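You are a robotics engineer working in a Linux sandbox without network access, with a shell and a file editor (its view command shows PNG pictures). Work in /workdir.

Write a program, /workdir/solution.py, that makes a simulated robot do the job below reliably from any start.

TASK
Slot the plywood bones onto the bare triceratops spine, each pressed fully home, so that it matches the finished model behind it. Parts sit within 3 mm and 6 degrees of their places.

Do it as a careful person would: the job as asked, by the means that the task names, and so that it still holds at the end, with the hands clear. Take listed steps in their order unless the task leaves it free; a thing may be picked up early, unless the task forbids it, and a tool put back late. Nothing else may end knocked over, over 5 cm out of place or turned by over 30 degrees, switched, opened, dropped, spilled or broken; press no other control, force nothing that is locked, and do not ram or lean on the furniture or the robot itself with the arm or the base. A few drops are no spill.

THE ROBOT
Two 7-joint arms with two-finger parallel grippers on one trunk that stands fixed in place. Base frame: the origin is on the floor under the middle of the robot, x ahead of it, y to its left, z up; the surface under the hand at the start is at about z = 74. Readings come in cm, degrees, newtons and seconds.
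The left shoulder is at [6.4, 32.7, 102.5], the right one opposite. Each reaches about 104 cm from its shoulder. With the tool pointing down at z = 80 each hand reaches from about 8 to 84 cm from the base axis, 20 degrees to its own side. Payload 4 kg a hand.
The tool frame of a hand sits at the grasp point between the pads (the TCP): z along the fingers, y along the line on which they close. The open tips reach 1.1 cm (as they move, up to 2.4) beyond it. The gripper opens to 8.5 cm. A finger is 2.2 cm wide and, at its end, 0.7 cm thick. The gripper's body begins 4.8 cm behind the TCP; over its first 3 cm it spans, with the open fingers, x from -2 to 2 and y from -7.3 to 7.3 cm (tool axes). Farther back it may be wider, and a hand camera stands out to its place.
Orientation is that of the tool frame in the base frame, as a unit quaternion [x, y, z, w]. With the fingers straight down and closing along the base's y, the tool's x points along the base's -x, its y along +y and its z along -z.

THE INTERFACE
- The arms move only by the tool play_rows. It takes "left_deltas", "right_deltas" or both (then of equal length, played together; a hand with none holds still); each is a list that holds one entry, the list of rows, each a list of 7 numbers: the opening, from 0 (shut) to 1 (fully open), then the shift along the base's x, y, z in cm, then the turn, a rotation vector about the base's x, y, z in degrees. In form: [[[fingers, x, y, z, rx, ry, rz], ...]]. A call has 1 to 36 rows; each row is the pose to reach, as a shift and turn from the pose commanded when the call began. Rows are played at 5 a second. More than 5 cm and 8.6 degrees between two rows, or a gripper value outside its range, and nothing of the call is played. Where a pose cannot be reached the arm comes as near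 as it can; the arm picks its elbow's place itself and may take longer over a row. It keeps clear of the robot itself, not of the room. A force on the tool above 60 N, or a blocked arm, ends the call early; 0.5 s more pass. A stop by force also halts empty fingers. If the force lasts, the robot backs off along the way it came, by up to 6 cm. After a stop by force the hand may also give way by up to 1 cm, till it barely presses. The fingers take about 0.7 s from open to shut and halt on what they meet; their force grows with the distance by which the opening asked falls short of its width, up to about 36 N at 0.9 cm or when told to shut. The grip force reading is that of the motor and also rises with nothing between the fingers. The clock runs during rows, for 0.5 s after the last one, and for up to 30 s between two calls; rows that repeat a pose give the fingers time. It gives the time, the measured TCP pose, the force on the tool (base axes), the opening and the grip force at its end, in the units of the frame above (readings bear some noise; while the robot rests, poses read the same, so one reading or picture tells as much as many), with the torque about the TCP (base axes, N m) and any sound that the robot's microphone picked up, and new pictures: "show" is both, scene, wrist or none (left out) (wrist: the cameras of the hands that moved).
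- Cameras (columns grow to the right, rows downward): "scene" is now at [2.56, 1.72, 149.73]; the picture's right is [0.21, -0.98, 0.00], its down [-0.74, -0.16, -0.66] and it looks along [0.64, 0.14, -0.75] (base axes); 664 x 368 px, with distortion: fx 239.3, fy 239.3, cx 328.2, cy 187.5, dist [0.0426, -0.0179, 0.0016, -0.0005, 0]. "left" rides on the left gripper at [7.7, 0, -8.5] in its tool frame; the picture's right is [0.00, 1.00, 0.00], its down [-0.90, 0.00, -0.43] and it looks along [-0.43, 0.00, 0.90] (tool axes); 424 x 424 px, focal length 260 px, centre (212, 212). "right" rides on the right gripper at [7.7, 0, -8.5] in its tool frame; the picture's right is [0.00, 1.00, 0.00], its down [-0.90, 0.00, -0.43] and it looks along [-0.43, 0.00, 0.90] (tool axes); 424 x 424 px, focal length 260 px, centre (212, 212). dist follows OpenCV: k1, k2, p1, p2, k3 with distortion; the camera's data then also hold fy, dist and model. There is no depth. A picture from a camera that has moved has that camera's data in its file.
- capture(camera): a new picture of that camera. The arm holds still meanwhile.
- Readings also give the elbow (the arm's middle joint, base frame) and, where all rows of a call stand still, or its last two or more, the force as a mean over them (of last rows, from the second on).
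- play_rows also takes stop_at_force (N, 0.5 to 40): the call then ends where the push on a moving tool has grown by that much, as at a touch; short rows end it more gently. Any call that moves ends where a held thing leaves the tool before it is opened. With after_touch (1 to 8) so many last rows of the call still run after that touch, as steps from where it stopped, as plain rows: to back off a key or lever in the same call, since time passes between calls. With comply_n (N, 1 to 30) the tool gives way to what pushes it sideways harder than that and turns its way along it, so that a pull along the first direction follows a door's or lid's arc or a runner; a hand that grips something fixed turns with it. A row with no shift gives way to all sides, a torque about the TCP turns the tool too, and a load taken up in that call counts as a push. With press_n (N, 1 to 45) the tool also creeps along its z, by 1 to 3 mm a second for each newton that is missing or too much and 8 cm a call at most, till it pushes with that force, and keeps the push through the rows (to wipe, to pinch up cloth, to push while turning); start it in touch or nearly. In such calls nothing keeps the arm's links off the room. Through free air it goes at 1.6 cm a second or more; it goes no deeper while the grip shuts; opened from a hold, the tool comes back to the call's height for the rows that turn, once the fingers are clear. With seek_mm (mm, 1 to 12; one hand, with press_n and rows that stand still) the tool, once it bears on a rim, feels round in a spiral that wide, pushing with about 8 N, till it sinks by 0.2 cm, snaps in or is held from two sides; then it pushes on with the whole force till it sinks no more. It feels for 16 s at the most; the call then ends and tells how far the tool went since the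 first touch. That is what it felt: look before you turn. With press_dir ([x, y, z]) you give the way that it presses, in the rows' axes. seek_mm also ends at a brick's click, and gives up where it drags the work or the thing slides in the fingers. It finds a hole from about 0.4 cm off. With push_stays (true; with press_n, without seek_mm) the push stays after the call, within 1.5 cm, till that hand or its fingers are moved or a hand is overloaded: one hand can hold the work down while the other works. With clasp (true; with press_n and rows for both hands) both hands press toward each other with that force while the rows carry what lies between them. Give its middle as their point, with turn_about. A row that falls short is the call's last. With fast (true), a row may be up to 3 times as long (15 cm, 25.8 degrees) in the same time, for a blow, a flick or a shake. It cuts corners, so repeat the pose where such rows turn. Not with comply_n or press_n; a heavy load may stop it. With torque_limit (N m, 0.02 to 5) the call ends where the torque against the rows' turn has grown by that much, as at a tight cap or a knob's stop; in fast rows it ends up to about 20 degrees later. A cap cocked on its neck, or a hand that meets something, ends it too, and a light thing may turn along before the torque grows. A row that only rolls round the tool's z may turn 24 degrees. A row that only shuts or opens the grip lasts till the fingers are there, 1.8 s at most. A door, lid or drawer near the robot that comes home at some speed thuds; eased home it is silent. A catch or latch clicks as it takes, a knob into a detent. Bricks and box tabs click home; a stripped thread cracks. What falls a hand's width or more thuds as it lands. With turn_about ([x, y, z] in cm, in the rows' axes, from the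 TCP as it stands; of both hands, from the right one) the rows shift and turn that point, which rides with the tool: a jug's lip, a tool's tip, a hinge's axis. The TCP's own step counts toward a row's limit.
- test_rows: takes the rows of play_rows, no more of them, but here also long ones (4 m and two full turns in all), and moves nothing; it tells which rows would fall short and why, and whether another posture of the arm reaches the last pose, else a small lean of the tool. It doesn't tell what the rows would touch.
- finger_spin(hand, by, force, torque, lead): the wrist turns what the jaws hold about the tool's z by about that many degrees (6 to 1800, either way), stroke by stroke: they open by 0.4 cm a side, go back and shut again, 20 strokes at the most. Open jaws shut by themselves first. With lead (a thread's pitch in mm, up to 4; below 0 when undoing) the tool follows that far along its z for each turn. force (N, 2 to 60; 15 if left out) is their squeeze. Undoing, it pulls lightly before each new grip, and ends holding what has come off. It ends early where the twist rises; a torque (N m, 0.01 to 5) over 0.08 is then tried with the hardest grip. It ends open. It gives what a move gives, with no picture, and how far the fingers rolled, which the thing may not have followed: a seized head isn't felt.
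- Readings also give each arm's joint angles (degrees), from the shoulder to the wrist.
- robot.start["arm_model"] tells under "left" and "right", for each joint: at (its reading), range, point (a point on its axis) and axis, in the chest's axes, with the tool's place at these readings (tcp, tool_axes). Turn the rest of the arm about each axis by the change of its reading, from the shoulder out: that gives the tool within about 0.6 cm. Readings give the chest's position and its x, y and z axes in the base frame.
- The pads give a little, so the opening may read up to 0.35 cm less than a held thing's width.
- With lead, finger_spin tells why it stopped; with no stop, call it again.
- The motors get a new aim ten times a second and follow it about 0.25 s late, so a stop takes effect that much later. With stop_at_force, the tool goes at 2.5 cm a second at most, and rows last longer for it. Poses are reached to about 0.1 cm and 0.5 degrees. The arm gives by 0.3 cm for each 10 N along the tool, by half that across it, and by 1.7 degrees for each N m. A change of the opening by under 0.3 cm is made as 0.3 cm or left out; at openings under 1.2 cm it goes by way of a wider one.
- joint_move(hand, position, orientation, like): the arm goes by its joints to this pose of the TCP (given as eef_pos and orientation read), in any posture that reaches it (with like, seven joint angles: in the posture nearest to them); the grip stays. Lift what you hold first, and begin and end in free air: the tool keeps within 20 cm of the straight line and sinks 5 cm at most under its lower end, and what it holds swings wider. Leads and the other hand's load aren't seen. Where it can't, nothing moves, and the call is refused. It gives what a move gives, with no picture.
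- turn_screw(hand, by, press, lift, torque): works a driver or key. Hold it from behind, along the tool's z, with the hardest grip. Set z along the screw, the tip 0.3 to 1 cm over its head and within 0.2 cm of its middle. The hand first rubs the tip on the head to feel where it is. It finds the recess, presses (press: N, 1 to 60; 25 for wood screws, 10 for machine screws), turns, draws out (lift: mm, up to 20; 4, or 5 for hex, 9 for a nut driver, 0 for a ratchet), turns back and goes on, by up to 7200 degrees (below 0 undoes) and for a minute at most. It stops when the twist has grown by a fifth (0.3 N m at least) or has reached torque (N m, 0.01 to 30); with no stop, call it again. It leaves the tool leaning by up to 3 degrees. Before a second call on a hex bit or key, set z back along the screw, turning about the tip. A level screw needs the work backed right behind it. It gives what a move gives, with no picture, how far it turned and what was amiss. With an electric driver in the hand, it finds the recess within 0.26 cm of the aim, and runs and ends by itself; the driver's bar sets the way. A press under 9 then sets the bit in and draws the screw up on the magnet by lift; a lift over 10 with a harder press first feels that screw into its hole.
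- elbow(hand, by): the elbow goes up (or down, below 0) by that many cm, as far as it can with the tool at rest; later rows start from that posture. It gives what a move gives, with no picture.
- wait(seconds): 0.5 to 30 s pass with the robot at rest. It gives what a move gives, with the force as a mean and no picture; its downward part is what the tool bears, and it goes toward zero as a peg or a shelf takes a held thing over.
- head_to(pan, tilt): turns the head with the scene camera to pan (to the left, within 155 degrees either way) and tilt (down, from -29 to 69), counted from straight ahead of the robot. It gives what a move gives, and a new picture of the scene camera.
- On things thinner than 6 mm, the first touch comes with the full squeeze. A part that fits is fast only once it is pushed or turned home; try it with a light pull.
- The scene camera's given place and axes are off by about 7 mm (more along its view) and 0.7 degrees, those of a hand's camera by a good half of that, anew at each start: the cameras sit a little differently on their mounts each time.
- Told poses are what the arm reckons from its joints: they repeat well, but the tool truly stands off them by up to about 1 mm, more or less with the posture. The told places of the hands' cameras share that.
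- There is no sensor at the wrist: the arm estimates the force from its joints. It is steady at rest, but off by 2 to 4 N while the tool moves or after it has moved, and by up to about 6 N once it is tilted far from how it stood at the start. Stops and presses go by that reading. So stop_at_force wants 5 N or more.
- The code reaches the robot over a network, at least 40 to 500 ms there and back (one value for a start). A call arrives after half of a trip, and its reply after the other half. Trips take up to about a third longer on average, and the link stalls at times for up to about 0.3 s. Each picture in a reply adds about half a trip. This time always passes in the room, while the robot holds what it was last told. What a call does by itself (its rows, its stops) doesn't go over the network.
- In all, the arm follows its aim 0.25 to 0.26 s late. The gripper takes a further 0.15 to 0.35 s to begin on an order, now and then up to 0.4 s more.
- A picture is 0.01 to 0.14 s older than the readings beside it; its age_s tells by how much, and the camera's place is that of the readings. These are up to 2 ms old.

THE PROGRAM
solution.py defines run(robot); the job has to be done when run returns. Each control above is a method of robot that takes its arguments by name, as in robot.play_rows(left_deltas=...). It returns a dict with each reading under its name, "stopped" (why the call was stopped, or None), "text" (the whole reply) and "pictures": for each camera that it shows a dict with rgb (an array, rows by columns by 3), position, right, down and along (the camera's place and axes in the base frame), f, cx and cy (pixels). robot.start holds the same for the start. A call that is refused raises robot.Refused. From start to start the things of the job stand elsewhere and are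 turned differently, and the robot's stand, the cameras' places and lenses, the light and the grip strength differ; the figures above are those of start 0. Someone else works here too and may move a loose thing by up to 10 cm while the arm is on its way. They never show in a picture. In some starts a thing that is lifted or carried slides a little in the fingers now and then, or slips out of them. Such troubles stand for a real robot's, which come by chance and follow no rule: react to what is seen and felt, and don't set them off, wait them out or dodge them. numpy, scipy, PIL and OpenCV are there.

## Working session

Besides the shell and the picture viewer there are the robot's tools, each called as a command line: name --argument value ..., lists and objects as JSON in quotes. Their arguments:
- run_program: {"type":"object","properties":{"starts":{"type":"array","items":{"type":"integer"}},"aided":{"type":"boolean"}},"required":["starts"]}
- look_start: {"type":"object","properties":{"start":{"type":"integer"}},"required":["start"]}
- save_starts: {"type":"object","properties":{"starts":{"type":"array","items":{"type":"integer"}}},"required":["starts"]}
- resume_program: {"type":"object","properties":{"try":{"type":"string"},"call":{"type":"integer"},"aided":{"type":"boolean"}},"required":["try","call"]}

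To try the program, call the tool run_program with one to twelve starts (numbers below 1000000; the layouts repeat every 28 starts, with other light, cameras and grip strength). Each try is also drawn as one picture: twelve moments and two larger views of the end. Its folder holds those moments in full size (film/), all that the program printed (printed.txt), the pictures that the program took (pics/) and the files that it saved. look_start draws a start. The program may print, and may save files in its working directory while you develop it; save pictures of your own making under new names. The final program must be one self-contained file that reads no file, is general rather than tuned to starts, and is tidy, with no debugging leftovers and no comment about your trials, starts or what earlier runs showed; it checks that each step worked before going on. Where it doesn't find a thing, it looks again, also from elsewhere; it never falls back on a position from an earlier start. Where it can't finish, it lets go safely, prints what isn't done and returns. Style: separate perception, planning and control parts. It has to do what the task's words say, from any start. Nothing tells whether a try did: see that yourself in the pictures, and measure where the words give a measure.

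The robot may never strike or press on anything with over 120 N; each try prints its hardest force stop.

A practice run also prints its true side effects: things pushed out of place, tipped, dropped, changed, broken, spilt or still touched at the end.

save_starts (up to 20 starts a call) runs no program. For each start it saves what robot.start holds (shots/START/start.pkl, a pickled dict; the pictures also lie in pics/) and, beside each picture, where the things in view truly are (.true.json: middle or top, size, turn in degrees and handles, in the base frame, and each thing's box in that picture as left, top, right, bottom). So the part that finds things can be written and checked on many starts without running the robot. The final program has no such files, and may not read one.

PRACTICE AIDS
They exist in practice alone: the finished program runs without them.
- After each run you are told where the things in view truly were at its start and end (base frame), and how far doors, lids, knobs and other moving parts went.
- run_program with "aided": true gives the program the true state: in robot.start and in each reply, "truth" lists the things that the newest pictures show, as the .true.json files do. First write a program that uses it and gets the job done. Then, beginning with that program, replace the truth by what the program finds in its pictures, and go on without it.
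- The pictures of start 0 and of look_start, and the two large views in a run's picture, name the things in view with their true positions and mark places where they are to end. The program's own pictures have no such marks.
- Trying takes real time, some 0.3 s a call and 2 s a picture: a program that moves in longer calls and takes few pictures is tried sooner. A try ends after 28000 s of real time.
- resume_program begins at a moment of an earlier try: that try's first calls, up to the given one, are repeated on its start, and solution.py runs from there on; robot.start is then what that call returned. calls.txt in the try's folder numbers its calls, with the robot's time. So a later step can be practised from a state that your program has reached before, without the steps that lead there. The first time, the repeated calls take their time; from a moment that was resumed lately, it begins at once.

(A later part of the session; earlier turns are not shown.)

```bash
cd /workdir; cat src/60_job.py
```

```text
# ======================================================================================
# The job
# ======================================================================================

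CUBE = np.array(list(itertools.product((-1, 1), repeat=3)))
ATTEMPTS = 9
LIKELY, PLAUSIBLE = 0.45, 0.25


class Step:
    """A seat, the piece that is to fill it, and the tool poses that have been tried on that while it lay loose."""

    def __init__(self, kind, seat):
        self.kind, self.seat = kind, seat
        self.piece, self.failed = None, []
        self.snapped = self.done = False


class Job:
    def __init__(self, robot):
        self.rig, self.world = Rig(robot), World()
        self.arms = [Arm(self.rig, hand) for hand in HANDS]
        self.steps = []

    def partner(self, arm):
        return self.arms[1 - self.arms.index(arm)]

    # ---- getting about

    def travel(self, arm, goal):
        """Takes a hand over everything to a pose, or to the ceiling over it.

        The other hand, if empty, first makes way where it would be met or hemmed in.
        """
        other = self.partner(arm)
        legs = route(self.world, arm, arm.aim, goal)
        if not other.width:
            retreat = route(self.world, other, other.aim, other.model.park)
            if min(arm_gap(arm.model, legs, other.model.spheres(other.aim)),
                   arm_gap(other.model, retreat, arm.model.spheres(raised(self.world, arm, goal)))) < ARM_CLEARANCE:
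                other.follow(retreat)
        if not arm.follow(legs, 3.0 if arm.width else 4.5):
            raise Trouble(f"the {arm.hand} arm did not get to its goal")
        arm.raise_elbow()

    def park(self, arm):
        self.travel(arm, arm.model.park)
        if arm.twisted:
            arm.unwind()

    def straighten(self, arm):
        """Parks an arm in the posture that the plans count on, whatever its posture is now."""
        rise = arm.model.park[2, 3] - arm.aim[2, 3]
        if rise > 1:
            arm.follow(arm.line(shifted(arm.aim, UP * rise)))
        if not arm.unwind():
            self.travel(arm, arm.model.park)
            arm.unwind()

    def untwist(self):
        for arm in self.arms:
            if arm.twisted:
                self.straighten(arm)

    def withdraw(self, arm):
        """Rises straight, and then on to the ceiling."""
        clear = shifted(arm.aim, UP * LOW_HOVER)
        arm.follow(arm.line(clear) + route(self.world, arm, clear, clear), 2.0)

    def get_clear(self, arm):
        """Feels a hand's way up to the ceiling, backing off from what it meets."""
        for attempt in range(4):
            if arm.feel(route(self.world, arm, arm.aim, arm.aim)):
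                return
            arm.feel(arm.line(arm.aim @ pose((0, 0, -3))), 2 * TOUCH)

    # ---- looking

    def look(self, arm):
        view, other = View(arm.picture(), arm.mount), self.partner(arm)
        own = arm.shape
        view.hide(transform(arm.link.pose, own.corners[:own.seen_by_own_camera]), 4 if arm.calibrated else 14)
        view.hide(transform(other.link.pose, other.shape.corners), 3)
        centres, radii = other.model.spheres(other.link.pose)
        view.hide(centres[:13, None] + 0.8 * radii[:13, None, None] * CUBE, 0)
        return view

    def look_at(self, arm, target, preference, distances):
        """A view of a point from a viewpoint of that kind, or None."""
        arm.gap = FULL_GAP
        tool = vantage(self.world, arm, target, distances, preference)
        if tool is None:
            return None
        self.travel(arm, tool)
        return self.look(arm)

    def overview(self):
        """Finds the boards that are not known, with the head camera."""
        for pan, tilt, least in ((0, 50, 0.1), (15, 42, 0.1), (-15, 42, 0.1), (0, 46, -0.2)):
            picture = self.rig.call("head_to", pan=pan, tilt=tilt)["pictures"]["scene"]
            survey(self.world, View(picture, Link()), least)
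            if all(board.found for board in self.world.boards):
                return
        raise Trouble("not found: " + ", ".join(board.name for board in self.world.boards if not board.found))

    def visit(self, arm, board, preference, distances=(30, 35, 40)):
        """Looks at a board and measures it. Returns the view, or None."""
        target = board.link.pose[:3, 3] + UP * (3 if board in self.world.holders else 7)
        view = self.look_at(arm, target, preference, distances)
        return view if view and locate(self.world, board, view, ARM_PLAY if arm.calibrated else MOUNT_PLAY) else None

    def find(self, arm, board):
        """Looks for a board from several sides, and then over the whole table."""
        board.not_at, may_be_upset = [], board in self.world.holders and board.origin is not None
        for attempt in range(5):
            if attempt:
                for each in self.arms:
                    self.park(each)
                board.found = False
                board.not_at.append(board.link.pose)
                self.overview()
            for upset, roll in [(False, -60), (False, 60)] + [(True, 60), (True, -60)] * may_be_upset:
                board.upset = upset
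                if self.visit(arm, board, from_above(arm.model, roll), (34, 40)):
                    return
        raise Trouble(f"the {board.name} is not to be seen")

    def prepare(self, arm):
        """Measures how a hand's camera sits on its mount."""
        spine = self.world.spine
        for attempt in range(3):
            holder = min(self.world.holders, key=lambda board: np.linalg.norm(board.link.pose[:3, 3] - arm.model.shoulder))
            sightings = []
            for board, roll in ((holder, -70), (holder, 70), (spine, 20), (spine, None)):
                preference = facing(spine.link.pose[:3, 1], 40) if roll is None else from_above(arm.model, roll)
                view = self.visit(arm, board, preference)
                if view:
                    sightings.append((view, board))
                elif roll is not None:
                    self.find(arm, board)
            if len(sightings) >= 3 and calibrate(self.world, arm.mount, sightings):
                arm.calibrated = True
                return
        raise Trouble(f"the {arm.hand} camera's pictures do not agree")

    def read_model(self):
        """The order of the ribs on the finished model, from tail to head."""
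        model, totals = self.world.model, {}
        for arm, elevation in itertools.product(self.arms[::-1], (24, 36)):
            view = self.visit(arm, model, facing(model.link.pose[:3, 1], elevation), (30, 36, 42, 50))
            if view:
                for ribs, evidence in rib_evidence(self.world, view).items():
                    totals[ribs] = totals.get(ribs, 0) + evidence
                best, second = sorted(totals, key=totals.get)[:-3:-1]
                self.world.dress_model(best)
                if totals[best] - totals[second] > 12:
                    return best
        if not totals:
            model.found = False
            model.not_at.append(model.link.pose)
            raise Trouble("the finished model is not to be seen")
        return best

    # ---- taking a piece from its holder

    def sight(self, arm, board, tool):
        """Looks at a board from over a pose of the tool. Tells whether it still stands where it was."""
        was, arm.gap = board.link.pose, FULL_GAP
        self.travel(arm, shifted(tool, UP * 12))
        if not locate(self.world, board, self.look(arm), ARM_PLAY):
            self.find(arm, board)
        distance, angle = separation(was, board.link.pose)
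        return distance < 1 and angle < 4

    def pinch(self, arm, tool):
        """Comes down from above and shuts the fingers there. Tells whether they hold plywood."""
        arm.open(PICK_GAP)
        if arm.feel(descent(self.world, arm, tool)) and arm.grasp():
            return True
        arm.open(PICK_GAP)
        self.withdraw(arm)
        return False

    def slide(self, board, goal, arm, handle):
        """Slides a board along the table, by something that stands on it."""
        if self.sight(arm, board, board.link.pose @ handle) and self.pinch(arm, board.link.pose @ handle):
            arm.feel(arm.line(shifted(goal @ handle, UP * 0.1)), 25)
            arm.relax()
            arm.open(PICK_GAP)
            board.link.pose, origin = arm.tool @ inverse(handle), board.origin
            self.withdraw(arm)
            self.sight(arm, board, arm.aim @ pose((0, 0, 9)))
            board.origin, board.slid = origin, True

    def make_room(self):
        """Slides boards a little nearer where the steps ahead are out of easy reach."""
        for attempt in range(3):
            slide = plan_slide(self.world, self.arms, [(step.kind, step.seat) for step in self.steps if not step.piece])
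            if slide is None:
                return
            self.slide(*slide)

    def take(self, step):
        """Lifts a piece for a step just clear of its holder."""
        self.untwist()
        for attempt in range(4):
            plan = plan_step(self.world, self.arms, step.kind, step.seat)
            if plan is None or plan.cost > 2 * AWKWARD:
                self.make_room()
                plan = plan_step(self.world, self.arms, step.kind, step.seat)
            if plan is None:
                step.piece = stock(self.world, step.kind)[0]
                return step.piece.pass_to(self.world.table)
            arm, piece = plan.arm, plan.piece
            if self.sight(arm, piece.carrier, piece.pose @ plan.grasp):
                break
        else:
            raise Trouble("its holder does not stay in one place")
        step.piece = piece
        if not self.pinch(arm, piece.pose @ plan.grasp):
            piece.pass_to(self.world.nowhere)
            raise Trouble("the fingers did not find it in its holder")
        piece.put(arm, inverse(plan.grasp))
        piece.seat = plan.seat
        arm.follow(arm.line(shifted(arm.aim, UP * (HOLDER_DEPTH + 0.4))), 0.8)

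    # ---- getting back a piece that is loose

    def observe(self, piece, target, preference, distances):
        """A list with a clue to a lost piece, if either hand can get such a view of the target."""
        for arm in sorted(self.arms, key=lambda arm: np.linalg.norm(target - arm.model.shoulder)):
            self.park(self.partner(arm))
            view = self.look_at(arm, target, preference, distances)
            if view:
                for board in [*self.world.holders, self.world.spine]:
                    if np.linalg.norm((board.link.pose[:3, 3] - target)[:2]) < 22 and view.shows(board.link.pose[:3, 3]):
                        locate(self.world, board, view, ARM_PLAY)
                view.slack.pose = np.eye(4)
                return [Clue(self.world, view, piece)]
        return []

    def examine(self, step, clues, place, lost_at):
        """Adds views of a place from more and more sides. Tells whether they show the lost piece."""
        piece, heading = step.piece, bearing(place)
        usual = [self.world.spine.link.pose @ step.seat, piece.first_place.pose]
        for sides in ((-55, 55), (0, 140), (-140, None)):
            for side in sides:
                preference = (facing(unit(piece.pose[:3, 1] * (1, 1, 0)), 40) if side is None
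                              else along(turn(UP * (heading + side)) @ turn((0, 55, 0))[:, 0]))
                clues += self.observe(piece, place, preference, (27, 31, 36))
            rating = locate_stray(self.world, piece, clues, lost_at, usual)
            if rating > LIKELY and sum(clue.view.shows(piece.middle) for clue in clues) > 2:
                return True
            if rating > PLAUSIBLE:
                place = piece.middle
            elif sides[0] == 0:
                break
        return rating > FAIR

    def search(self, step):
        """Looks for a lost piece under where it was last, and then all over the table."""
        piece, was = step.piece, step.piece.pose
        lost_at, clues, examined = np.r_[piece.middle[:2], TABLE_HEIGHT + 3], [], []
        spots = lattice((38, -45, TABLE_HEIGHT), (90, 45, TABLE_HEIGHT), 30).reshape(-1, 3)
        boards = [board.link.pose[:3, 3] + 2 * UP for board in [*self.world.holders, self.world.spine]]
        for spot in [lost_at] + sorted(spots, key=lambda spot: np.linalg.norm(spot - lost_at)):
            clues += self.observe(piece, spot, along(-UP), (42, 36))
            places = itertools.chain(likely_places(self.world, clues, lost_at) if clues else [], [lost_at], boards)
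            fresh = (place for place in places if all(np.linalg.norm((place - old)[:2]) > 7 for old in examined))
            place = next(fresh, None)
            if place is not None:
                examined.append(place)
                if self.examine(step, clues, place, lost_at):
                    return piece.pass_to(self.world.table)
        piece.link.pose = was
        raise Stuck("it is lost")

    def poise(self, plan):
        """Brings the shut fingers to just over a piece. Tells whether they got there."""
        arm, over = plan.arm, shifted(plan.tool, UP)
        self.travel(arm, shifted(over, plan.entry))
        arm.open(0)
        return arm.feel(descent(self.world, arm, shifted(over, plan.entry))) and arm.feel(arm.line(over))

    def draw_out(self, step):
        """Slides a loose piece into the open under a fingertip."""
        piece = step.piece
        plan = plan_drag(self.world, self.arms, piece, step.failed)
        if plan is None:
            raise Stuck("it lies where the fingers cannot get at it")
        arm = plan.arm
        step.failed.append(inverse(piece.pose) @ plan.tool)
        self.park(self.partner(arm))
        piece.pass_to(self.world.nowhere)
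        if self.poise(plan):
            arm.feel(arm.line(shifted(plan.tool, -0.4 * UP)), 0.75 * TOUCH)
            pressed = shifted(arm.tool, -0.45 * UP)
            arm.feel(arm.line(pressed, shifted(pressed, plan.leave)), 2.5 * TOUCH)
            piece.link.pose = shifted(piece.link.pose, (arm.tool - pressed)[:3, 3] * (1, 1, 0))
            arm.feel(arm.line(shifted(arm.tool, UP), shifted(arm.tool, UP + plan.entry)), 2 * TOUCH)

    def pick_up(self, step):
        """Takes hold of a loose piece, and lifts it clear unless it stands in its slot."""
        piece, step.snapped = step.piece, False
        plan = plan_pickup(self.world, self.arms, piece, step.seat, step.failed)
        if plan is None:
            if not any(seating_grasps(self.world, arm, piece, step.seat) for arm in self.arms):
                raise Stuck("no hand can get at its seat")
            self.draw_out(step)
            raise Trouble("it lay where it could not be gripped")
        arm, outside, slot = plan.arm, shifted(plan.tool, plan.entry), in_slot(self.world, piece, step.seat)
        step.failed.append(plan.grasp.tool)
        self.park(self.partner(arm))
        self.travel(arm, outside)
        arm.open(plan.grasp.gap)
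        if arm.feel(descent(self.world, arm, outside)) and arm.feel(arm.line(plan.tool)) and arm.grasp(plan.grasp.width):
            piece.put(arm, inverse(plan.grasp.tool))
            piece.seat, freed = slot, shifted(plan.tool, plan.leave)
            if self.can_seat(piece) or arm.feel(arm.line(freed) + route(self.world, arm, freed, freed), 1.5 * TOUCH):
                step.failed.pop()
                return
            arm.feel(arm.line(*[freed] * bool(arm.aim[2, 3] > freed[2, 3]), plan.tool), 2 * TOUCH)
        piece.pass_to(self.world.nowhere)
        arm.open(plan.grasp.gap)
        if arm.aim[2, 3] < outside[2, 3]:
            arm.feel(arm.line(outside), 2 * TOUCH)
        raise Trouble("it could not be picked up")

    def set_down(self, piece):
        """Lays a held piece on the table."""
        arm = piece.carrier
        tool = free_place(self.world, arm, piece)
        self.travel(arm, tool)
        arm.feel(descent(self.world, arm, tool))
        arm.open(min(arm.width + 4, FULL_GAP))
        piece.pass_to(self.world.nowhere)
        self.get_clear(arm)

    # ---- changing the grasp

    def can_seat(self, piece):
        return (piece.seat is not None
                and seat_cost(self.world, piece.carrier, piece, held_grasp(piece), piece.seat) < np.inf)

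    def hand_over(self, piece, grasp, frame):
        """Brings a held piece to a pose, where the other hand takes it with that grasp."""
        giver, taker = piece.carrier, self.partner(piece.carrier)
        self.park(taker)
        self.travel(giver, frame @ inverse(piece.link.pose))
        taker.open(grasp.gap)
        views = [self.look(giver)]
        for tool in stand_offs(taker, piece, grasp):
            self.travel(taker, tool)
            views.append(self.look(taker))
        if not gauge_held(self.world, piece, views, held_grasp(piece).width == PLY):
            self.park(taker)
            self.set_down(piece)
            raise Trouble("it is not to be seen how it lies in the hand")
        held, tool = held_grasp(piece), piece.pose @ grasp.tool
        if not hands_fit(held, grasp, 0.25) or taker.model.strain(tool) == np.inf:
            return
        leaver = taker
        if (taker.follow(taker.line(tool @ pose((0, 0, -5.5))), 2.0) and taker.feel(taker.line(tool))
                and taker.grasp(grasp.width)):
            leaver, piece.seat = giver, None
            piece.put(taker, inverse(grasp.tool))
        leaver.open((held if leaver is giver else grasp).gap)
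        leaver.follow(leaver.line(leaver.aim @ pose((0, 0, -6)), leaver.aim @ pose((0, 0, -STAND_OFF))), 1.5)
        self.park(leaver)
        if leaver is taker:
            raise Trouble("the other hand could not take it over")

    def regrasp(self, step):
        """Passes a piece from hand to hand until it is held in a way that suits its seat."""
        piece = step.piece
        relay = Relay(self.world, self.arms, piece, step.seat)
        for attempt in range(5):
            cost, grasp, frame = relay.plan(piece.carrier, held_grasp(piece))
            if grasp is None:
                break
            self.hand_over(piece, grasp, frame)
        cost, piece.seat = best_seat(self.world, piece.carrier, piece, held_grasp(piece), step.seat)
        if cost == np.inf:
            self.set_down(piece)
            raise Trouble("it cannot be seated the way it is held")

    # ---- putting it on the spine

    def carrier_of(self, kind):
        """The mounted bone that a leg of that kind hangs on, or None."""
        return next((step.piece for step in self.steps if step.done and step.kind == CARRIERS[kind][0]), None)

    def home(self, piece):
        """The tool's pose when the piece that it holds is home."""
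        seat = piece.seat
        if piece.kind in CARRIERS:
            bone = self.carrier_of(piece.kind)
            seat = bone.link.pose @ inverse(bone.seat) @ seat
        return self.world.spine.link.pose @ seat @ inverse(piece.link.pose)

    def watch(self, arm, piece):
        """Brings the other hand to where it sees the held piece over its place."""
        other, home = self.partner(arm), self.home(piece)
        seated = home @ piece.link.pose
        target = transform(seated, slot_end(piece.kind)) + UP * 2.5
        obstacles = [arm.model.spheres(tool) for tool in (arm.aim, home)]
        other.gap = FULL_GAP
        for attempt in range(2):
            for preference, distances in ((facing(seated[:3, 1], 28), (26, 31, 36)), (anywhere, (30, 38, 46))):
                tool = vantage(self.world, other, target, distances, preference, obstacles)
                if tool is not None:
                    return self.travel(other, tool)
            self.park(other)
        raise Trouble("there is no view of its place")

    def measure(self, arm, piece):
        """Measures the held piece and the spine."""
        other = self.partner(arm)
        views = self.look(arm), self.look(other)
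        rating = gauge(self.world, piece, *views)
        if rating < SURE and any(locate(self.world, self.world.spine, view, ARM_PLAY) for view in views[::-1]):
            rating = gauge(self.world, piece, *views)
        elif not rating:
            self.park(arm)
            self.find(other, self.world.spine)
        if not rating:
            raise Trouble("it and its place are not both to be seen")

    def hover(self, arm, piece):
        """Lowers a held piece to just over its slot."""
        aside = np.zeros(3)
        if piece.kind in CARRIERS:
            aside = -0.6 * np.sign(SLOT_ENDS[piece.kind][0]) * self.world.spine.link.pose[:3, 0]
        for attempt in range(4):
            was = self.home(piece)
            self.travel(arm, shifted(was, aside))
            self.watch(arm, piece)
            self.measure(arm, piece)
            if not self.can_seat(piece):
                raise Trouble("the grasp does not suit its seat")
            if separation(was, self.home(piece))[0] < 2:
                break
        if not arm.feel(descent(self.world, arm, shifted(self.home(piece), aside + UP * LOW_HOVER))):
            raise Trouble("it met something on its way down")

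    def press(self, step, arm, home):
        """Presses a piece down and notes whether it snaps. Tells whether it went into its slot."""
        self.rig.snapped = False
        try:
            return arm.press(home)
        finally:
            step.snapped = step.snapped or self.rig.snapped

    def insert(self, step):
        """Feeds a piece from over its slot into it and presses it home."""
        piece, arm = step.piece, step.piece.carrier
        for attempt in range(4):
            for look in range(3):
                was = self.home(piece)
                self.measure(arm, piece)
                change = separation(was, self.home(piece))[0]
                if change < 0.35:
                    break
                if change > 2:
                    raise Trouble("it is no longer over its slot")
                arm.feel(arm.line(shifted(self.home(piece), UP * LOW_HOVER)))
            home = self.home(piece)
            if self.press(step, arm, home) or step.snapped:
                return
            arm.follow(arm.line(shifted(arm.tool, UP * (home[2, 3] + LOW_HOVER - arm.tool[2, 3]))), 0.8)
        raise Trouble("it does not go into its slot")

    def sits_home(self, arm, piece, tolerance):
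        """Takes a hand away from a piece. Tells whether the other hand's camera shows that in its seat."""
        other = self.partner(arm)
        self.withdraw(arm)
        seen = gauge_seated(self.world, piece, self.look(other))
        if not seen:
            self.park(arm)
            view = self.look_at(other, piece.middle, facing(piece.pose[:3, 1], 38), (26, 31, 36))
            seen = view and gauge_seated(self.world, piece, view)
        return seen and np.all(np.array(separation(piece.link.pose, piece.seat)) < tolerance)

    def release(self, step):
        """Lets go of a piece in its slot, presses on its top unless it has snapped, and checks that it is home."""
        piece, arm = step.piece, step.piece.carrier
        arm.open(RELEASE_GAP)
        piece.put(self.world.spine, piece.seat)
        if not step.snapped and self.sits_home(arm, piece, (0.6, 7)):
            plan = plan_push(self.world, arm, piece)
            if plan and self.poise(plan):
                self.press(step, arm, plan.tool)
        if not step.snapped:
            raise Trouble("it has not snapped home")
        if not self.sits_home(arm, piece, (0.2, 4)):
            raise Trouble("it is not seen to be home")

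    # ---- the whole

    def advance(self, step):
        """Carries a step on from wherever its piece is."""
        if step.piece is None:
            self.take(step)
        piece = step.piece
        if piece.carrier in (self.world.nowhere, self.world.spine):
            piece.pass_to(self.world.nowhere)
            self.search(step)
        if piece.carrier is self.world.table:
            piece.seat = in_slot(self.world, piece, step.seat)
            if step.snapped and piece.seat is not None:
                step.done = True
                return piece.put(self.world.spine, piece.seat)
            self.pick_up(step)
        if not self.can_seat(piece):
            self.regrasp(step)
        if in_slot(self.world, piece, step.seat) is None:
            self.hover(piece.carrier, piece)
        else:
            self.watch(piece.carrier, piece)
        self.insert(step)
        self.release(step)
        step.done = True

    def recover(self):
        """After trouble: notes what the hands no longer hold, and gets them clear of things."""
        for arm in self.arms:
            arm.aim = arm.link.pose = arm.tool
            if not (arm.holding and self.world.on(arm)):
                for piece in self.world.on(arm):
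                    piece.pass_to(self.world.nowhere)
                if arm.gap == 0:
                    arm.open(max(arm.width, PLY) + PICK_GAP - PLY)
        for arm in self.arms:
            self.get_clear(arm)
        self.untwist()

    def persist(self, name, action, attempts):
        """Tries an action again and again. Tells whether it worked."""
        for attempt in range(attempts):
            try:
                if attempt:
                    self.recover()
                action()
                return True
            except Exception as trouble:
                print(f"{name}: {trouble}")
                if isinstance(trouble, Stuck):
                    break
        return False

    def get_ready(self):
        for arm in self.arms:
            self.straighten(arm)
        self.overview()
        for arm in self.arms:
            if not arm.calibrated:
                self.prepare(arm)
        self.steps = [Step(kind, seat) for kind, seat in seats(self.read_model())]
        self.make_room()

    def empty_hands(self):
        self.recover()
        for arm in self.arms:
            for piece in self.world.on(arm):
                self.set_down(piece)
        for arm in self.arms:
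            self.straighten(arm)

    def is_due(self, step, last_round):
        """A leg waits for the bone that it hangs on, and the frill for the forelegs, whose way it bars."""
        if step.done or step.kind in CARRIERS and not self.carrier_of(step.kind):
            return False
        return step.kind != "frill" or last_round or all(leg.done for leg in self.steps if leg.kind == "foreleg")

    def run(self):
        if not self.persist("getting ready", self.get_ready, 4):
            print("Not done: no piece has been put on the spine.")
        for last_round, step in itertools.product((False, False, True), self.steps):
            action = functools.partial(self.advance, step)
            if self.is_due(step, last_round) and not self.persist(step.kind, action, ATTEMPTS):
                self.persist("letting go", self.empty_hands, 3)
        self.persist("parking", lambda: [self.park(arm) for arm in self.arms], 3)
        for step in self.steps:
            if not step.done:
                print(f"Not done: a {step.kind} is not on the spine.")


def run(robot):
    Job(robot).run()
```

run_program --starts '[113,119,120,121,122,123]' --aided true

```text
start 113: the program ran to its end; ended at 936 s after 306 calls; force stops 0; side effects: none; picture: runs/018_start113/film.png
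truly, at the start (base frame, cm): dinosaur spine middle [57.8, -3.2, 80.8], turned 2.0 degrees; middle rib middle [49.9, 25.5, 78.1], turned -147.0 degrees; long rib middle [53.2, 28.5, 78.9], turned -147.0 degrees; short rib middle [46.2, 23.1, 77.4], turned -147.0 degrees; brown hip bone middle [58.3, 20.5, 77.3], turned -147.0 degrees; green hind leg middle [71.4, -29.5, 79.6], turned -64.0 degrees; green hind leg middle [74.9, -36.7, 79.6], turned -64.0 degrees; yellow shoulder bone middle [54.6, 18.1, 77.3], turned -147.0 degrees; blue foreleg middle [66.9, -31.6, 79.3], turned -64.0 degrees; blue foreleg middle [70.4, -38.8, 79.3], turned -64.0 degrees; orange frill middle [51.2, 15.3, 77.7], turned -147.0 degrees; bone holder middle [52.5, 21.4, 74.9], turned -57.0 degrees
truly, at the end (base frame, cm): dinosaur spine middle [57.8, -3.2, 80.8], turned 2.0 degrees; middle rib middle [54.2, -3.4, 85.4], turned -177.0 degrees; long rib middle [57.0, -3.2, 84.6], turned -177.0 degrees; short rib middle [59.8, -3.1, 85.8], turned -177.0 degrees; brown hip bone middle [51.4, -3.5, 86.1], turned -178.0 degrees; green hind leg middle [50.4, 0.0, 81.8], turned 2.0 degrees; green hind leg middle [50.7, -7.0, 81.8], turned 2.0 degrees; yellow shoulder bone middle [62.6, -3.0, 85.6], turned -178.0 degrees; blue foreleg middle [63.7, -6.5, 81.4], turned 3.0 degrees; blue foreleg middle [63.4, 0.5, 81.4], turned 3.0 degrees; orange frill middle [66.0, -2.9, 86.1], turned -178.0 degrees
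short rib: the fingers did not find it in its holder
frill: the fingers did not find it in its holder
done 10 CPU 175 calls 306 t 935.6

start 119: the program ran to its end; ended at 663 s after 262 calls; force stops 0; side effects: none; picture: runs/018_start119/film.png
truly, at the start (base frame, cm): dinosaur spine middle [63.2, -2.4, 80.8], turned 39.0 degrees; middle rib middle [68.1, 34.8, 78.1], turned 173.0 degrees; long rib middle [72.6, 35.0, 78.9], turned 173.0 degrees; short rib middle [63.7, 35.3, 77.4], turned 173.0 degrees; brown hip bone middle [71.4, 25.5, 77.3], turned 173.0 degrees; green hind leg middle [72.6, -29.3, 79.6], turned -91.0 degrees; green hind leg middle [72.4, -37.3, 79.6], turned -91.0 degrees; yellow shoulder bone middle [67.0, 26.1, 77.3], turned 173.0 degrees; blue foreleg middle [67.6, -29.2, 79.3], turned -91.0 degrees; blue foreleg middle [67.4, -37.2, 79.3], turned -91.0 degrees; orange frill middle [62.6, 26.1, 77.7], turned 173.0 degrees; bone holder middle [67.5, 30.0, 74.9], turned -97.0 degrees
truly, at the end (base frame, cm): dinosaur spine middle [63.3, -2.4, 80.8], turned 39.0 degrees; middle rib middle [60.5, -4.6, 85.4], turned 39.0 degrees; long rib middle [62.7, -2.9, 84.6], turned 39.0 degrees; short rib middle [64.9, -1.1, 85.8], turned 39.0 degrees; brown hip bone middle [58.3, -6.4, 86.1], turned -141.0 degrees; green hind leg middle [59.8, -9.7, 81.8], turned 38.0 degrees; green hind leg middle [55.5, -4.2, 81.8], turned 39.0 degrees; yellow shoulder bone middle [67.0, 0.6, 85.6], turned 39.0 degrees; blue foreleg middle [70.0, -1.5, 81.4], turned 39.0 degrees; blue foreleg middle [65.6, 4.0, 81.4], turned 39.0 degrees; orange frill middle [69.7, 2.8, 86.1], turned 39.0 degrees
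shoulder bone: it met something on its way down
hind leg: it is no longer over its slot
done 10 CPU 119 calls 262 t 663.1

start 120: the program ran to its end; ended at 934 s after 340 calls; force stops 0; side effects: none; picture: runs/018_start120/film.png
truly, at the start (base frame, cm): dinosaur spine middle [55.7, -0.7, 80.8], turned -159.0 degrees; middle rib middle [61.0, 33.8, 78.1], turned 170.0 degrees; long rib middle [65.5, 33.8, 78.9], turned 170.0 degrees; short rib middle [56.7, 34.5, 77.4], turned 170.0 degrees; brown hip bone middle [63.9, 24.4, 77.3], turned 170.0 degrees; green hind leg middle [70.4, -19.0, 79.6], turned -86.0 degrees; green hind leg middle [71.0, -26.9, 79.6], turned -86.0 degrees; yellow shoulder bone middle [59.6, 25.1, 77.3], turned 170.0 degrees; blue foreleg middle [65.4, -19.3, 79.3], turned -86.0 degrees; blue foreleg middle [66.0, -27.3, 79.3], turned -86.0 degrees; orange frill middle [55.2, 25.4, 77.7], turned 170.0 degrees; leg holder middle [68.2, -23.1, 74.9], turned -86.0 degrees; bone holder middle [60.2, 29.1, 74.9], turned -100.0 degrees
truly, at the end (base frame, cm): dinosaur spine middle [55.7, -0.7, 80.8], turned -159.0 degrees; middle rib middle [59.0, 0.6, 85.4], turned 21.0 degrees; long rib middle [56.4, -0.4, 84.6], turned 21.0 degrees; short rib middle [53.8, -1.4, 85.8], turned 21.0 degrees; brown hip bone middle [61.6, 1.6, 86.1], turned -159.0 degrees; green hind leg middle [61.2, 5.2, 81.8], turned -159.0 degrees; green hind leg middle [63.7, -1.4, 81.8], turned -159.0 degrees; yellow shoulder bone middle [51.2, -2.4, 85.6], turned -159.0 degrees; blue foreleg middle [49.1, 0.5, 81.4], turned -159.0 degrees; blue foreleg middle [51.6, -6.0, 81.4], turned -159.0 degrees; orange frill middle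 [48.0, -3.6, 86.1], turned -159.0 degrees
shoulder bone: it is no longer over its slot
hind leg: the grasp does not suit its seat
long rib: the piece slipped out of the left hand
frill: the fingers did not find it in its holder
frill: the piece slipped out of the left hand
done 10 CPU 195 calls 340 t 934.4

start 121: the program ran to its end; ended at 1263 s after 518 calls; force stops 0; side effects: none; picture: runs/018_start121/film.png
truly, at the start (base frame, cm): dinosaur spine middle [70.9, 2.1, 80.8], turned -94.0 degrees; middle rib middle [56.2, 35.5, 78.1], turned -169.0 degrees; long rib middle [60.4, 37.0, 78.9], turned -169.0 degrees; short rib middle [51.9, 34.7, 77.4], turned -169.0 degrees; brown hip bone middle [62.1, 27.7, 77.3], turned -169.0 degrees; green hind leg middle [71.3, -23.2, 79.6], turned -62.0 degrees; green hind leg middle [75.1, -30.3, 79.6], turned -62.0 degrees; yellow shoulder bone middle [57.8, 26.9, 77.3], turned -169.0 degrees; blue foreleg middle [66.9, -25.6, 79.3], turned -62.0 degrees; blue foreleg middle [70.7, -32.6, 79.3], turned -62.0 degrees; orange frill middle [53.6, 25.6, 77.7], turned -169.0 degrees; bone holder middle [57.1, 30.8, 74.9], turned -79.0 degrees
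truly, at the end (base frame, cm): dinosaur spine middle [62.1, 0.9, 80.8], turned -91.0 degrees; middle rib middle [62.2, 4.4, 85.4], turned -91.0 degrees; long rib middle [62.1, 1.6, 84.6], turned -91.0 degrees; short rib middle [62.1, -1.2, 85.8], turned -90.0 degrees; brown hip bone middle [62.2, 7.2, 86.1], turned -91.0 degrees; green hind leg middle [65.7, 8.0, 81.8], turned -91.0 degrees; green hind leg middle [58.7, 8.1, 81.8], turned -91.0 degrees; yellow shoulder bone middle [62.0, -4.0, 85.6], turned -91.0 degrees; blue foreleg middle [65.5, -5.0, 81.4], turned -91.0 degrees; blue foreleg middle [58.5, -4.9, 81.4], turned -91.0 degrees; orange frill middle [62.0, -7.4, 86.1], turned 89.0 degrees; bone holder middle [57.0, 30.8, 74.9], turned -80.0 degrees
long rib: the fingers did not find it in its holder
frill: the fingers did not find it in its holder
frill: it does not go into its slot
frill: it does not go into its slot
frill: it does not go into its slot
frill: it does not go into its slot
frill: it does not go into its slot
frill: it does not go into its slot
frill: it does not go into its slot
frill: it does not go into its slot
done 10 CPU 271 calls 518 t 1262.6

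start 122: the program ran to its end; ended at 783 s after 302 calls; force stops 0; side effects: none; picture: runs/018_start122/film.png
truly, at the start (base frame, cm): dinosaur spine middle [70.2, -2.0, 80.8], turned -136.0 degrees; middle rib middle [74.3, 34.8, 78.1], turned -178.0 degrees; long rib middle [78.6, 35.6, 78.9], turned -178.0 degrees; short rib middle [69.9, 34.6, 77.4], turned -178.0 degrees; brown hip bone middle [79.0, 26.1, 77.3], turned -178.0 degrees; green hind leg middle [62.4, -29.4, 79.6], turned -52.0 degrees; green hind leg middle [67.3, -35.7, 79.6], turned -52.0 degrees; yellow shoulder bone middle [74.6, 26.0, 77.3], turned -178.0 degrees; blue foreleg middle [58.4, -32.4, 79.3], turned -52.0 degrees; blue foreleg middle [63.3, -38.8, 79.3], turned -52.0 degrees; orange frill middle [70.2, 25.3, 77.7], turned -178.0 degrees; leg holder middle [62.8, -34.1, 74.9], turned -52.0 degrees
truly, at the end (base frame, cm): dinosaur spine middle [66.2, -1.8, 80.8], turned -136.0 degrees; middle rib middle [68.7, 0.7, 85.4], turned -136.0 degrees; long rib middle [66.7, -1.2, 84.6], turned 44.0 degrees; short rib middle [64.7, -3.2, 85.8], turned -136.0 degrees; brown hip bone middle [70.7, 2.7, 86.1], turned -136.0 degrees; green hind leg middle [73.8, 0.7, 81.8], turned -136.0 degrees; green hind leg middle [68.9, 5.8, 81.8], turned -136.0 degrees; yellow shoulder bone middle [62.7, -5.1, 85.6], turned -136.0 degrees; blue foreleg middle [64.4, -8.3, 81.4], turned -136.0 degrees; blue foreleg middle [59.6, -3.3, 81.4], turned -136.0 degrees; orange frill middle [60.2, -7.5, 86.1], turned -136.0 degrees; leg holder middle [62.8, -34.0, 74.9], turned -52.0 degrees
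hind leg: it met something on its way down
hind leg: it met something on its way down
foreleg: it met something on its way down
done 10 CPU 156 calls 302 t 783.2

start 123: the program ran to its end; ended at 831 s after 291 calls; force stops 0; side effects: none; picture: runs/018_start123/film.png
truly, at the start (base frame, cm): dinosaur spine middle [64.5, 8.9, 80.8], turned -109.0 degrees; middle rib middle [62.6, 47.5, 78.1], turned 154.0 degrees; long rib middle [66.8, 46.2, 78.9], turned 154.0 degrees; short rib middle [58.6, 49.5, 77.4], turned 154.0 degrees; brown hip bone middle [62.6, 37.7, 77.3], turned 154.0 degrees; green hind leg middle [59.2, -16.9, 79.6], turned -93.0 degrees; green hind leg middle [58.8, -24.9, 79.6], turned -93.0 degrees; yellow shoulder bone middle [58.7, 39.6, 77.3], turned 154.0 degrees; blue foreleg middle [54.2, -16.6, 79.3], turned -93.0 degrees; blue foreleg middle [53.8, -24.6, 79.3], turned -93.0 degrees; orange frill middle [54.5, 41.1, 77.7], turned 154.0 degrees; bone holder middle [60.5, 43.2, 74.9], turned -116.0 degrees; leg holder middle [56.5, -20.7, 74.9], turned -93.0 degrees
truly, at the end (base frame, cm): dinosaur spine middle [64.5, 8.9, 80.8], turned -109.0 degrees; middle rib middle [65.7, 12.3, 85.4], turned 71.0 degrees; long rib middle [64.8, 9.6, 84.6], turned 71.0 degrees; short rib middle [63.8, 7.0, 85.8], turned 71.0 degrees; brown hip bone middle [66.6, 14.9, 86.1], turned 71.0 degrees; green hind leg middle [70.2, 14.6, 81.8], turned -110.0 degrees; green hind leg middle [63.6, 16.9, 81.8], turned -109.0 degrees; yellow shoulder bone middle [62.9, 4.3, 85.6], turned 71.0 degrees; blue foreleg middle [59.3, 4.6, 81.4], turned -109.0 degrees; blue foreleg middle [65.9, 2.3, 81.4], turned -109.0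 degrees; orange frill middle [61.8, 1.1, 86.1], turned 71.0 degrees; bone holder middle [60.5, 43.2, 74.9], turned -117.0 degrees
hip bone: the fingers did not find it in its holder
hind leg: it met something on its way down
hind leg: it met something on its way down
foreleg: the fingers did not find it in its holder
done 10 CPU 152 calls 291 t 830.9
```

```bash
cd /workdir; grep -n "PRINT\|CRASH\|DROP" runs/018_start*/trace.txt | head -80; wc -l runs/018_start121/trace.txt; cat dev/debug.py
```

```text
runs/018_start113/trace.txt:567:    DROP moved bone holder [ 8.1  -0.31]
runs/018_start113/trace.txt:578:PRINT short rib: the fingers did not find it in its holder
runs/018_start113/trace.txt:738:    DROP moved bone holder [ 7.09 -1.55]
runs/018_start113/trace.txt:749:PRINT frill: the fingers did not find it in its holder
runs/018_start113/trace.txt:896:PRINT done 10 CPU 175 calls 306 t 935.6
runs/018_start119/trace.txt:173:  DROP moved spine [-2.82 -4.98]
runs/018_start119/trace.txt:174:  DROP blind 1
runs/018_start119/trace.txt:182:PRINT shoulder bone: it met something on its way down
runs/018_start119/trace.txt:324:  DROP moved spine [-6.59  3.38]
runs/018_start119/trace.txt:325:  DROP blind 1
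runs/018_start119/trace.txt:350:PRINT hind leg: it is no longer over its slot
runs/018_start119/trace.txt:790:PRINT done 10 CPU 119 calls 262 t 663.1
runs/018_start120/trace.txt:170:  DROP moved spine [-2.82 -4.98]
runs/018_start120/trace.txt:171:  DROP blind 1
runs/018_start120/trace.txt:197:PRINT shoulder bone: it is no longer over its slot
runs/018_start120/trace.txt:321:  DROP moved spine [2.09 2.16]
runs/018_start120/trace.txt:322:  DROP blind 1
runs/018_start120/trace.txt:330:PRINT hind leg: the grasp does not suit its seat
runs/018_start120/trace.txt:629:PRINT long rib: the piece slipped out of the left hand
runs/018_start120/trace.txt:787:    DROP moved bone holder [-7.95  1.89]
runs/018_start120/trace.txt:798:PRINT frill: the fingers did not find it in its holder
runs/018_start120/trace.txt:844:PRINT frill: the piece slipped out of the left hand
runs/018_start120/trace.txt:994:PRINT done 10 CPU 195 calls 340 t 934.4
runs/018_start121/trace.txt:334:  DROP moved spine [-8.7  -0.78]
runs/018_start121/trace.txt:335:  DROP blind 0
runs/018_start121/trace.txt:583:    DROP moved bone holder [4.62 3.3 ]
runs/018_start121/trace.txt:594:PRINT long rib: the fingers did not find it in its holder
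runs/018_start121/trace.txt:748:    DROP moved bone holder [-4.49 -1.8 ]
runs/018_start121/trace.txt:759:PRINT frill: the fingers did not find it in its holder
runs/018_start121/trace.txt:867:PRINT frill: it does not go into its slot
runs/018_start121/trace.txt:933:PRINT frill: it does not go into its slot
runs/018_start121/trace.txt:999:PRINT frill: it does not go into its slot
runs/018_start121/trace.txt:1065:PRINT frill: it does not go into its slot
runs/018_start121/trace.txt:1131:PRINT frill: it does not go into its slot
runs/018_start121/trace.txt:1197:PRINT frill: it does not go into its slot
runs/018_start121/trace.txt:1263:PRINT frill: it does not go into its slot
runs/018_start121/trace.txt:1329:PRINT frill: it does not go into its slot
runs/018_start121/trace.txt:1479:PRINT done 10 CPU 271 calls 518 t 1262.6
runs/018_start122/trace.txt:288:  DROP moved spine [-7.75  2.58]
runs/018_start122/trace.txt:289:  DROP blind 2
runs/018_start122/trace.txt:298:PRINT hind leg: it met something on its way down
runs/018_start122/trace.txt:312:PRINT hind leg: it met something on its way down
runs/018_start122/trace.txt:484:  DROP moved spine [-8.07 -0.91]
runs/018_start122/trace.txt:485:  DROP blind 1
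runs/018_start122/trace.txt:493:PRINT foreleg: it met something on its way down
runs/018_start122/trace.txt:885:PRINT done 10 CPU 156 calls 302 t 783.2
runs/018_start123/trace.txt:107:    DROP moved bone holder [-9.48 -0.14]
runs/018_start123/trace.txt:118:PRINT hip bone: the fingers did not find it in its holder
runs/018_start123/trace.txt:280:  DROP moved spine [-0.52 -4.22]
runs/018_start123/trace.txt:281:  DROP blind 2
runs/018_start123/trace.txt:290:PRINT hind leg: it met something on its way down
runs/018_start123/trace.txt:307:PRINT hind leg: it met something on its way down
runs/018_start123/trace.txt:501:    DROP moved leg holder [-2.28 -4.11]
runs/018_start123/trace.txt:512:PRINT foreleg: the fingers did not find it in its holder
runs/018_start123/trace.txt:870:PRINT done 10 CPU 152 calls 291 t 830.9
1479 runs/018_start121/trace.txt


# ---------------------------------------------------------------- development logging
import pickle as _pickle, time as _time, traceback as _tb
np.set_printoptions(suppress=True, linewidth=220, precision=2)
_LOG = []
_STATE = {"depth": 0, "truth": {}, "n": 0, "job": None}


def _say(*a):
    line = "  " * _STATE["depth"] + " ".join(str(x) for x in a)
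    if _STATE.get("replay"):
        print(line, flush=True)
    else:
        with open("trace.txt", "a") as f:
            f.write(line + "\n")


def _name(x):
    for k in ("hand", "kind", "name"):
        if isinstance(getattr(x, k, None), str):
            return getattr(x, k)
    if isinstance(x, np.ndarray) and x.shape == (4, 4):
        return str(x[:3, 3].round(1))
    return x if isinstance(x, (str, int, float, bool, type(None))) else ""


def _wrap(owner, name, after=None):
    get = owner.__getitem__ if isinstance(owner, dict) else lambda n: getattr(owner, n)
    try:
        f = get(name)
    except (KeyError, AttributeError):
        return

    def g(*a, **k):
        _say(">", name, *[_name(x) for x in a])
        _STATE["depth"] += 1
        t = _time.process_time()
        try:
            r = f(*a, **k)
            if after:
                after(r, *a)
            if isinstance(r, (bool, np.bool_)) or _time.process_time() - t > 3:
                _say("=", _name(r), f"cpu {_time.process_time() - t:.1f}")
            return r
        except Trouble as e:
            _say("TROUBLE", e)
            raise
        except Exception:
            _say("CRASH", _tb.format_exc()[-900:])
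            raise
        finally:
            _STATE["depth"] -= 1
    if isinstance(owner, dict):
        owner[name] = g
    else:
        setattr(owner, name, g)


_call = Rig.call


def _logged_call(self, name, **k):
    try:
        r = _call(self, name, **k)
    except Trouble as e:
        _LOG.append((name, k, "refused " + str(e)))
        _say("REFUSED", name, e)
        raise
    _LOG.append((name, k, r))
    _STATE["n"] += 1
    for t in r.get("truth") or []:
        _STATE["truth"].setdefault(t["name"], []).append(t)
    _STATE["now"] = r.get("truth") or _STATE.get("now")
    heard = [l for l in r["text"].split("\n") if "heard" in l]
    if name in ("play_rows", "joint_move", "wait", "elbow"):
        hands = [h for h in HANDS if h + "_deltas" in k or k.get("hand") == h]
        for h in hands:
            n = len(k.get(h + "_deltas", [[]])[0])
            _say(f"#{_STATE['n']} t{r['t']:.0f} {h[0]} {n}r" + name * (n == 0), np.array(r[h + "_eef_pos"]), "F", np.array(r[h + "_contact_force"]), "gap", r[h + "_finger_gap"],
                 np.round(r[h + "_joint angles"]).astype(int).tolist(), "STOP " + str(r["stopped"]) if r["stopped"] else "", *heard)
    else:
        _say(f"#{_STATE['n']} {name}", k if name != "test_rows" else r["text"], *heard)
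    return r


Rig.call = _logged_call
_best_fit = best_fit


def best_fit(scenes, freedom, guesses, rate, *more):
    ratings = []

    def rated(found):
        ratings.append(rate(found))
        return ratings[-1]
    r = _best_fit(scenes, freedom, guesses, rated, *more)
    _say("fit", np.round(ratings, 2), "slack", *[deviation(np.eye(4), v.slack.pose) for v, _ in scenes if v.slack in freedom])
    _STATE["scenes"] = scenes
    if _STATE.get("hook"):
        _STATE["hook"](scenes, ratings)
    return r


def _board(b):
    p = b.link.pose
    c = transform(p, (-0.575, 0, 0)) if b.name in ("spine", "finished model") else p[:3, 3]
    true = [t for t in _STATE.get("now") or [] if t["name"].endswith(b.name)]
    extra = ("ERR", c[:2] - true[0]["centre"][:2], round(wrapped(bearing(p[:, 0]) - true[0]["yaw"]), 1)) if true else ()
    _say(b.name, c, round(bearing(p[:, 0]), 1), *extra)


def _after_gauge(r, world, piece, own, other):
    _board(world.spine)
    job = _STATE["job"]
    _say("grip", deviation(_STATE["grip"], piece.link.pose), "mounted", *[deviation(b.seat, b.link.pose)[3:].round(1) for b in world.on(world.spine)[:2]])
    _say("piece off seat", deviation(job.home(piece) @ piece.link.pose @ pose(slot_end(piece.kind)), piece.pose @ pose(slot_end(piece.kind))))


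def _after_pick(r, job, step):
    piece = step.piece
    if piece.carrier in job.arms:
        grasp = inverse(piece.link.pose)
        _STATE["grip"] = piece.link.pose.copy()
        _say("holds", piece.kind, piece.carrier.hand, "tilt", round(np.degrees(np.arccos(-grasp[2, 2]))), "tool in piece", grasp[:3, 3], "pad", round(pad_area(piece.plate, grasp), 1))


def _true(piece):
    true = [t for t in _STATE.get("now") or [] if t["name"].endswith(piece.kind)]
    if not true:
        return "no truth"
    t = min(true, key=lambda t: np.linalg.norm(piece.middle - t["centre"]))
    return f"ERR {piece.middle - t['centre']} tilt {np.degrees(np.arccos(piece.pose[2, 2])):.0f}/{t.get('tilt')}"


def _grasp(g):
    return f"{'face' if g.width == PLY else 'edge'} w{g.width:.1f} wk{g.weakness:.1f} at {g.tool[:3, 3]} fwd {g.tool[:3, 2]}"


def _after_held(r, world, piece, views, by_faces):
    _say("in hand", deviation(_STATE["grip"], piece.link.pose), _true(piece))
    _STATE["grip"] = piece.link.pose.copy()


_G = globals()
_view_init, _locate_stray, _plan_pickup, _CASES = View.__init__, locate_stray, plan_pickup, []


def _keeping_init(self, picture, mount):
    _view_init(self, picture, mount)
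    self._picture, self._truth = picture, _STATE.get("now")


def _case(what, w, piece, **more):
    true = {}
    _CASES.append(dict(what=what, n=_STATE["n"], boards={b.name: b.link.pose.copy() for b in w.boards}, table=w.table_top, index=w.pieces.index(piece),
                       pieces=[(p.kind, getattr(p.carrier, "name", None) or p.carrier.hand, p.link.pose.copy(), p.seat) for p in w.pieces], **more))
    _pickle.dump(_CASES, open(_STATE.get("folder", ".") + "/cases.pkl", "wb"))


def locate_stray(world, piece, clues, lost_at, usual):
    r = _locate_stray(world, piece, clues, lost_at, usual)
    _case("stray", world, piece, lost_at=lost_at, usual=usual, rating=r,
          views=[dict(picture=c.view._picture, mount=c.view.chain[1].pose, mask=c.view.mask, truth=c.view._truth) for c in clues])
    return r


def plan_pickup(world, arms, piece, seat, failed):
    _case("pickup", world, piece, seat=seat, failed=list(failed))
    return _plan_pickup(world, arms, piece, seat, failed)


View.__init__ = _keeping_init
_wrap(_G, "locate", lambda r, w, b, *a: _board(b))
_wrap(_G, "survey", lambda r, w, *v: [_board(b) for b in w.boards])
_wrap(_G, "calibrate", lambda r, w, m, s: (_say("mount", deviation(np.eye(4), m.pose)), [_board(b) for b in {b for _, b in s}]))
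_wrap(_G, "rib_evidence", lambda r, *a: _say({"".join(x[0] for x in k): round(v) for k, v in r.items()}))
_wrap(_G, "gauge", _after_gauge)
_wrap(_G, "gauge_seated", lambda r, w, p, v: _say("seated", deviation(p.seat, p.link.pose)))
_wrap(Job, "take", _after_pick)
_wrap(Job, "pick_up", _after_pick)
_wrap(Job, "hand_over", lambda r, job, piece, *a: _STATE.update(grip=piece.link.pose.copy()))
_wrap(_G, "gauge_held", _after_held)
_wrap(_G, "locate_stray", lambda r, w, p, *a: _say(f"stray {r:.2f}", p.middle, "normal", p.pose[:3, 1], _true(p)))
_wrap(_G, "plan_pickup", lambda r, *a: r and _say(r.arm.hand, f"cost {r.cost:.1f}", _grasp(r.grasp), "dir", r.tool[:3, 2], "in", r.entry, "out", r.leave))
_relay_plan = Relay.plan


def _logged_plan(self, arm, held, *a, **k):
    r = _relay_plan(self, arm, held, *a, **k)
    if not a:
        _say(f"relay {r[0]:.1f}", r[1] and _grasp(r[1]), *[(r[2] @ g.tool)[:3, 2] for g in (held, r[1]) if r[1]])
    return r


Relay.plan = _logged_plan
for _n in [n for n in vars(Job) if not n.startswith("_") and n not in ("take", "pick_up", "hand_over", "measure", "run", "partner", "home", "look", "travel",
                                                                    "park", "can_seat", "carrier_of", "look_at", "persist", "press")]:
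    _wrap(Job, _n)
_wrap(Arm, "press")
for _n in ("plan_drag", "plan_push"):
    _wrap(_G, _n, lambda r, *a: _say(*((r.arm.hand, f"cost {r.cost:.1f}", "tip", transform(r.tool, UP * 2.44), "dir", r.tool[:3, 2], "in", r.entry, "by", r.leave) if r else ["none"])))
_wrap(_G, "plan_slide", lambda r, *a: r and _say(r[0].name, r[1][:3, 3] - r[0].link.pose[:3, 3], deviation(r[0].link.pose, r[1])[5], r[2].hand, r[3][:3, 3]))


def print(*a, _print=print, **k):
    if not _STATE.get("replay"):
        _say("PRINT", *a)
    _print(*a, **k)


def run(robot):
    job = _STATE["job"] = Job(robot)
    _STATE["now"] = robot.start.get("truth")
    try:
        job.run()
    except Exception:
        _say(_tb.format_exc()); print(_tb.format_exc()[-300:])
    finally:
        print("done", sum(s.done for s in job.steps), "CPU", round(_time.process_time()), "calls", _STATE["n"], "t", job.rig.reading["t"])
        if not _STATE.get("replay"):
            _pickle.dump((robot.start, _LOG), open("log.pkl", "wb"))
```

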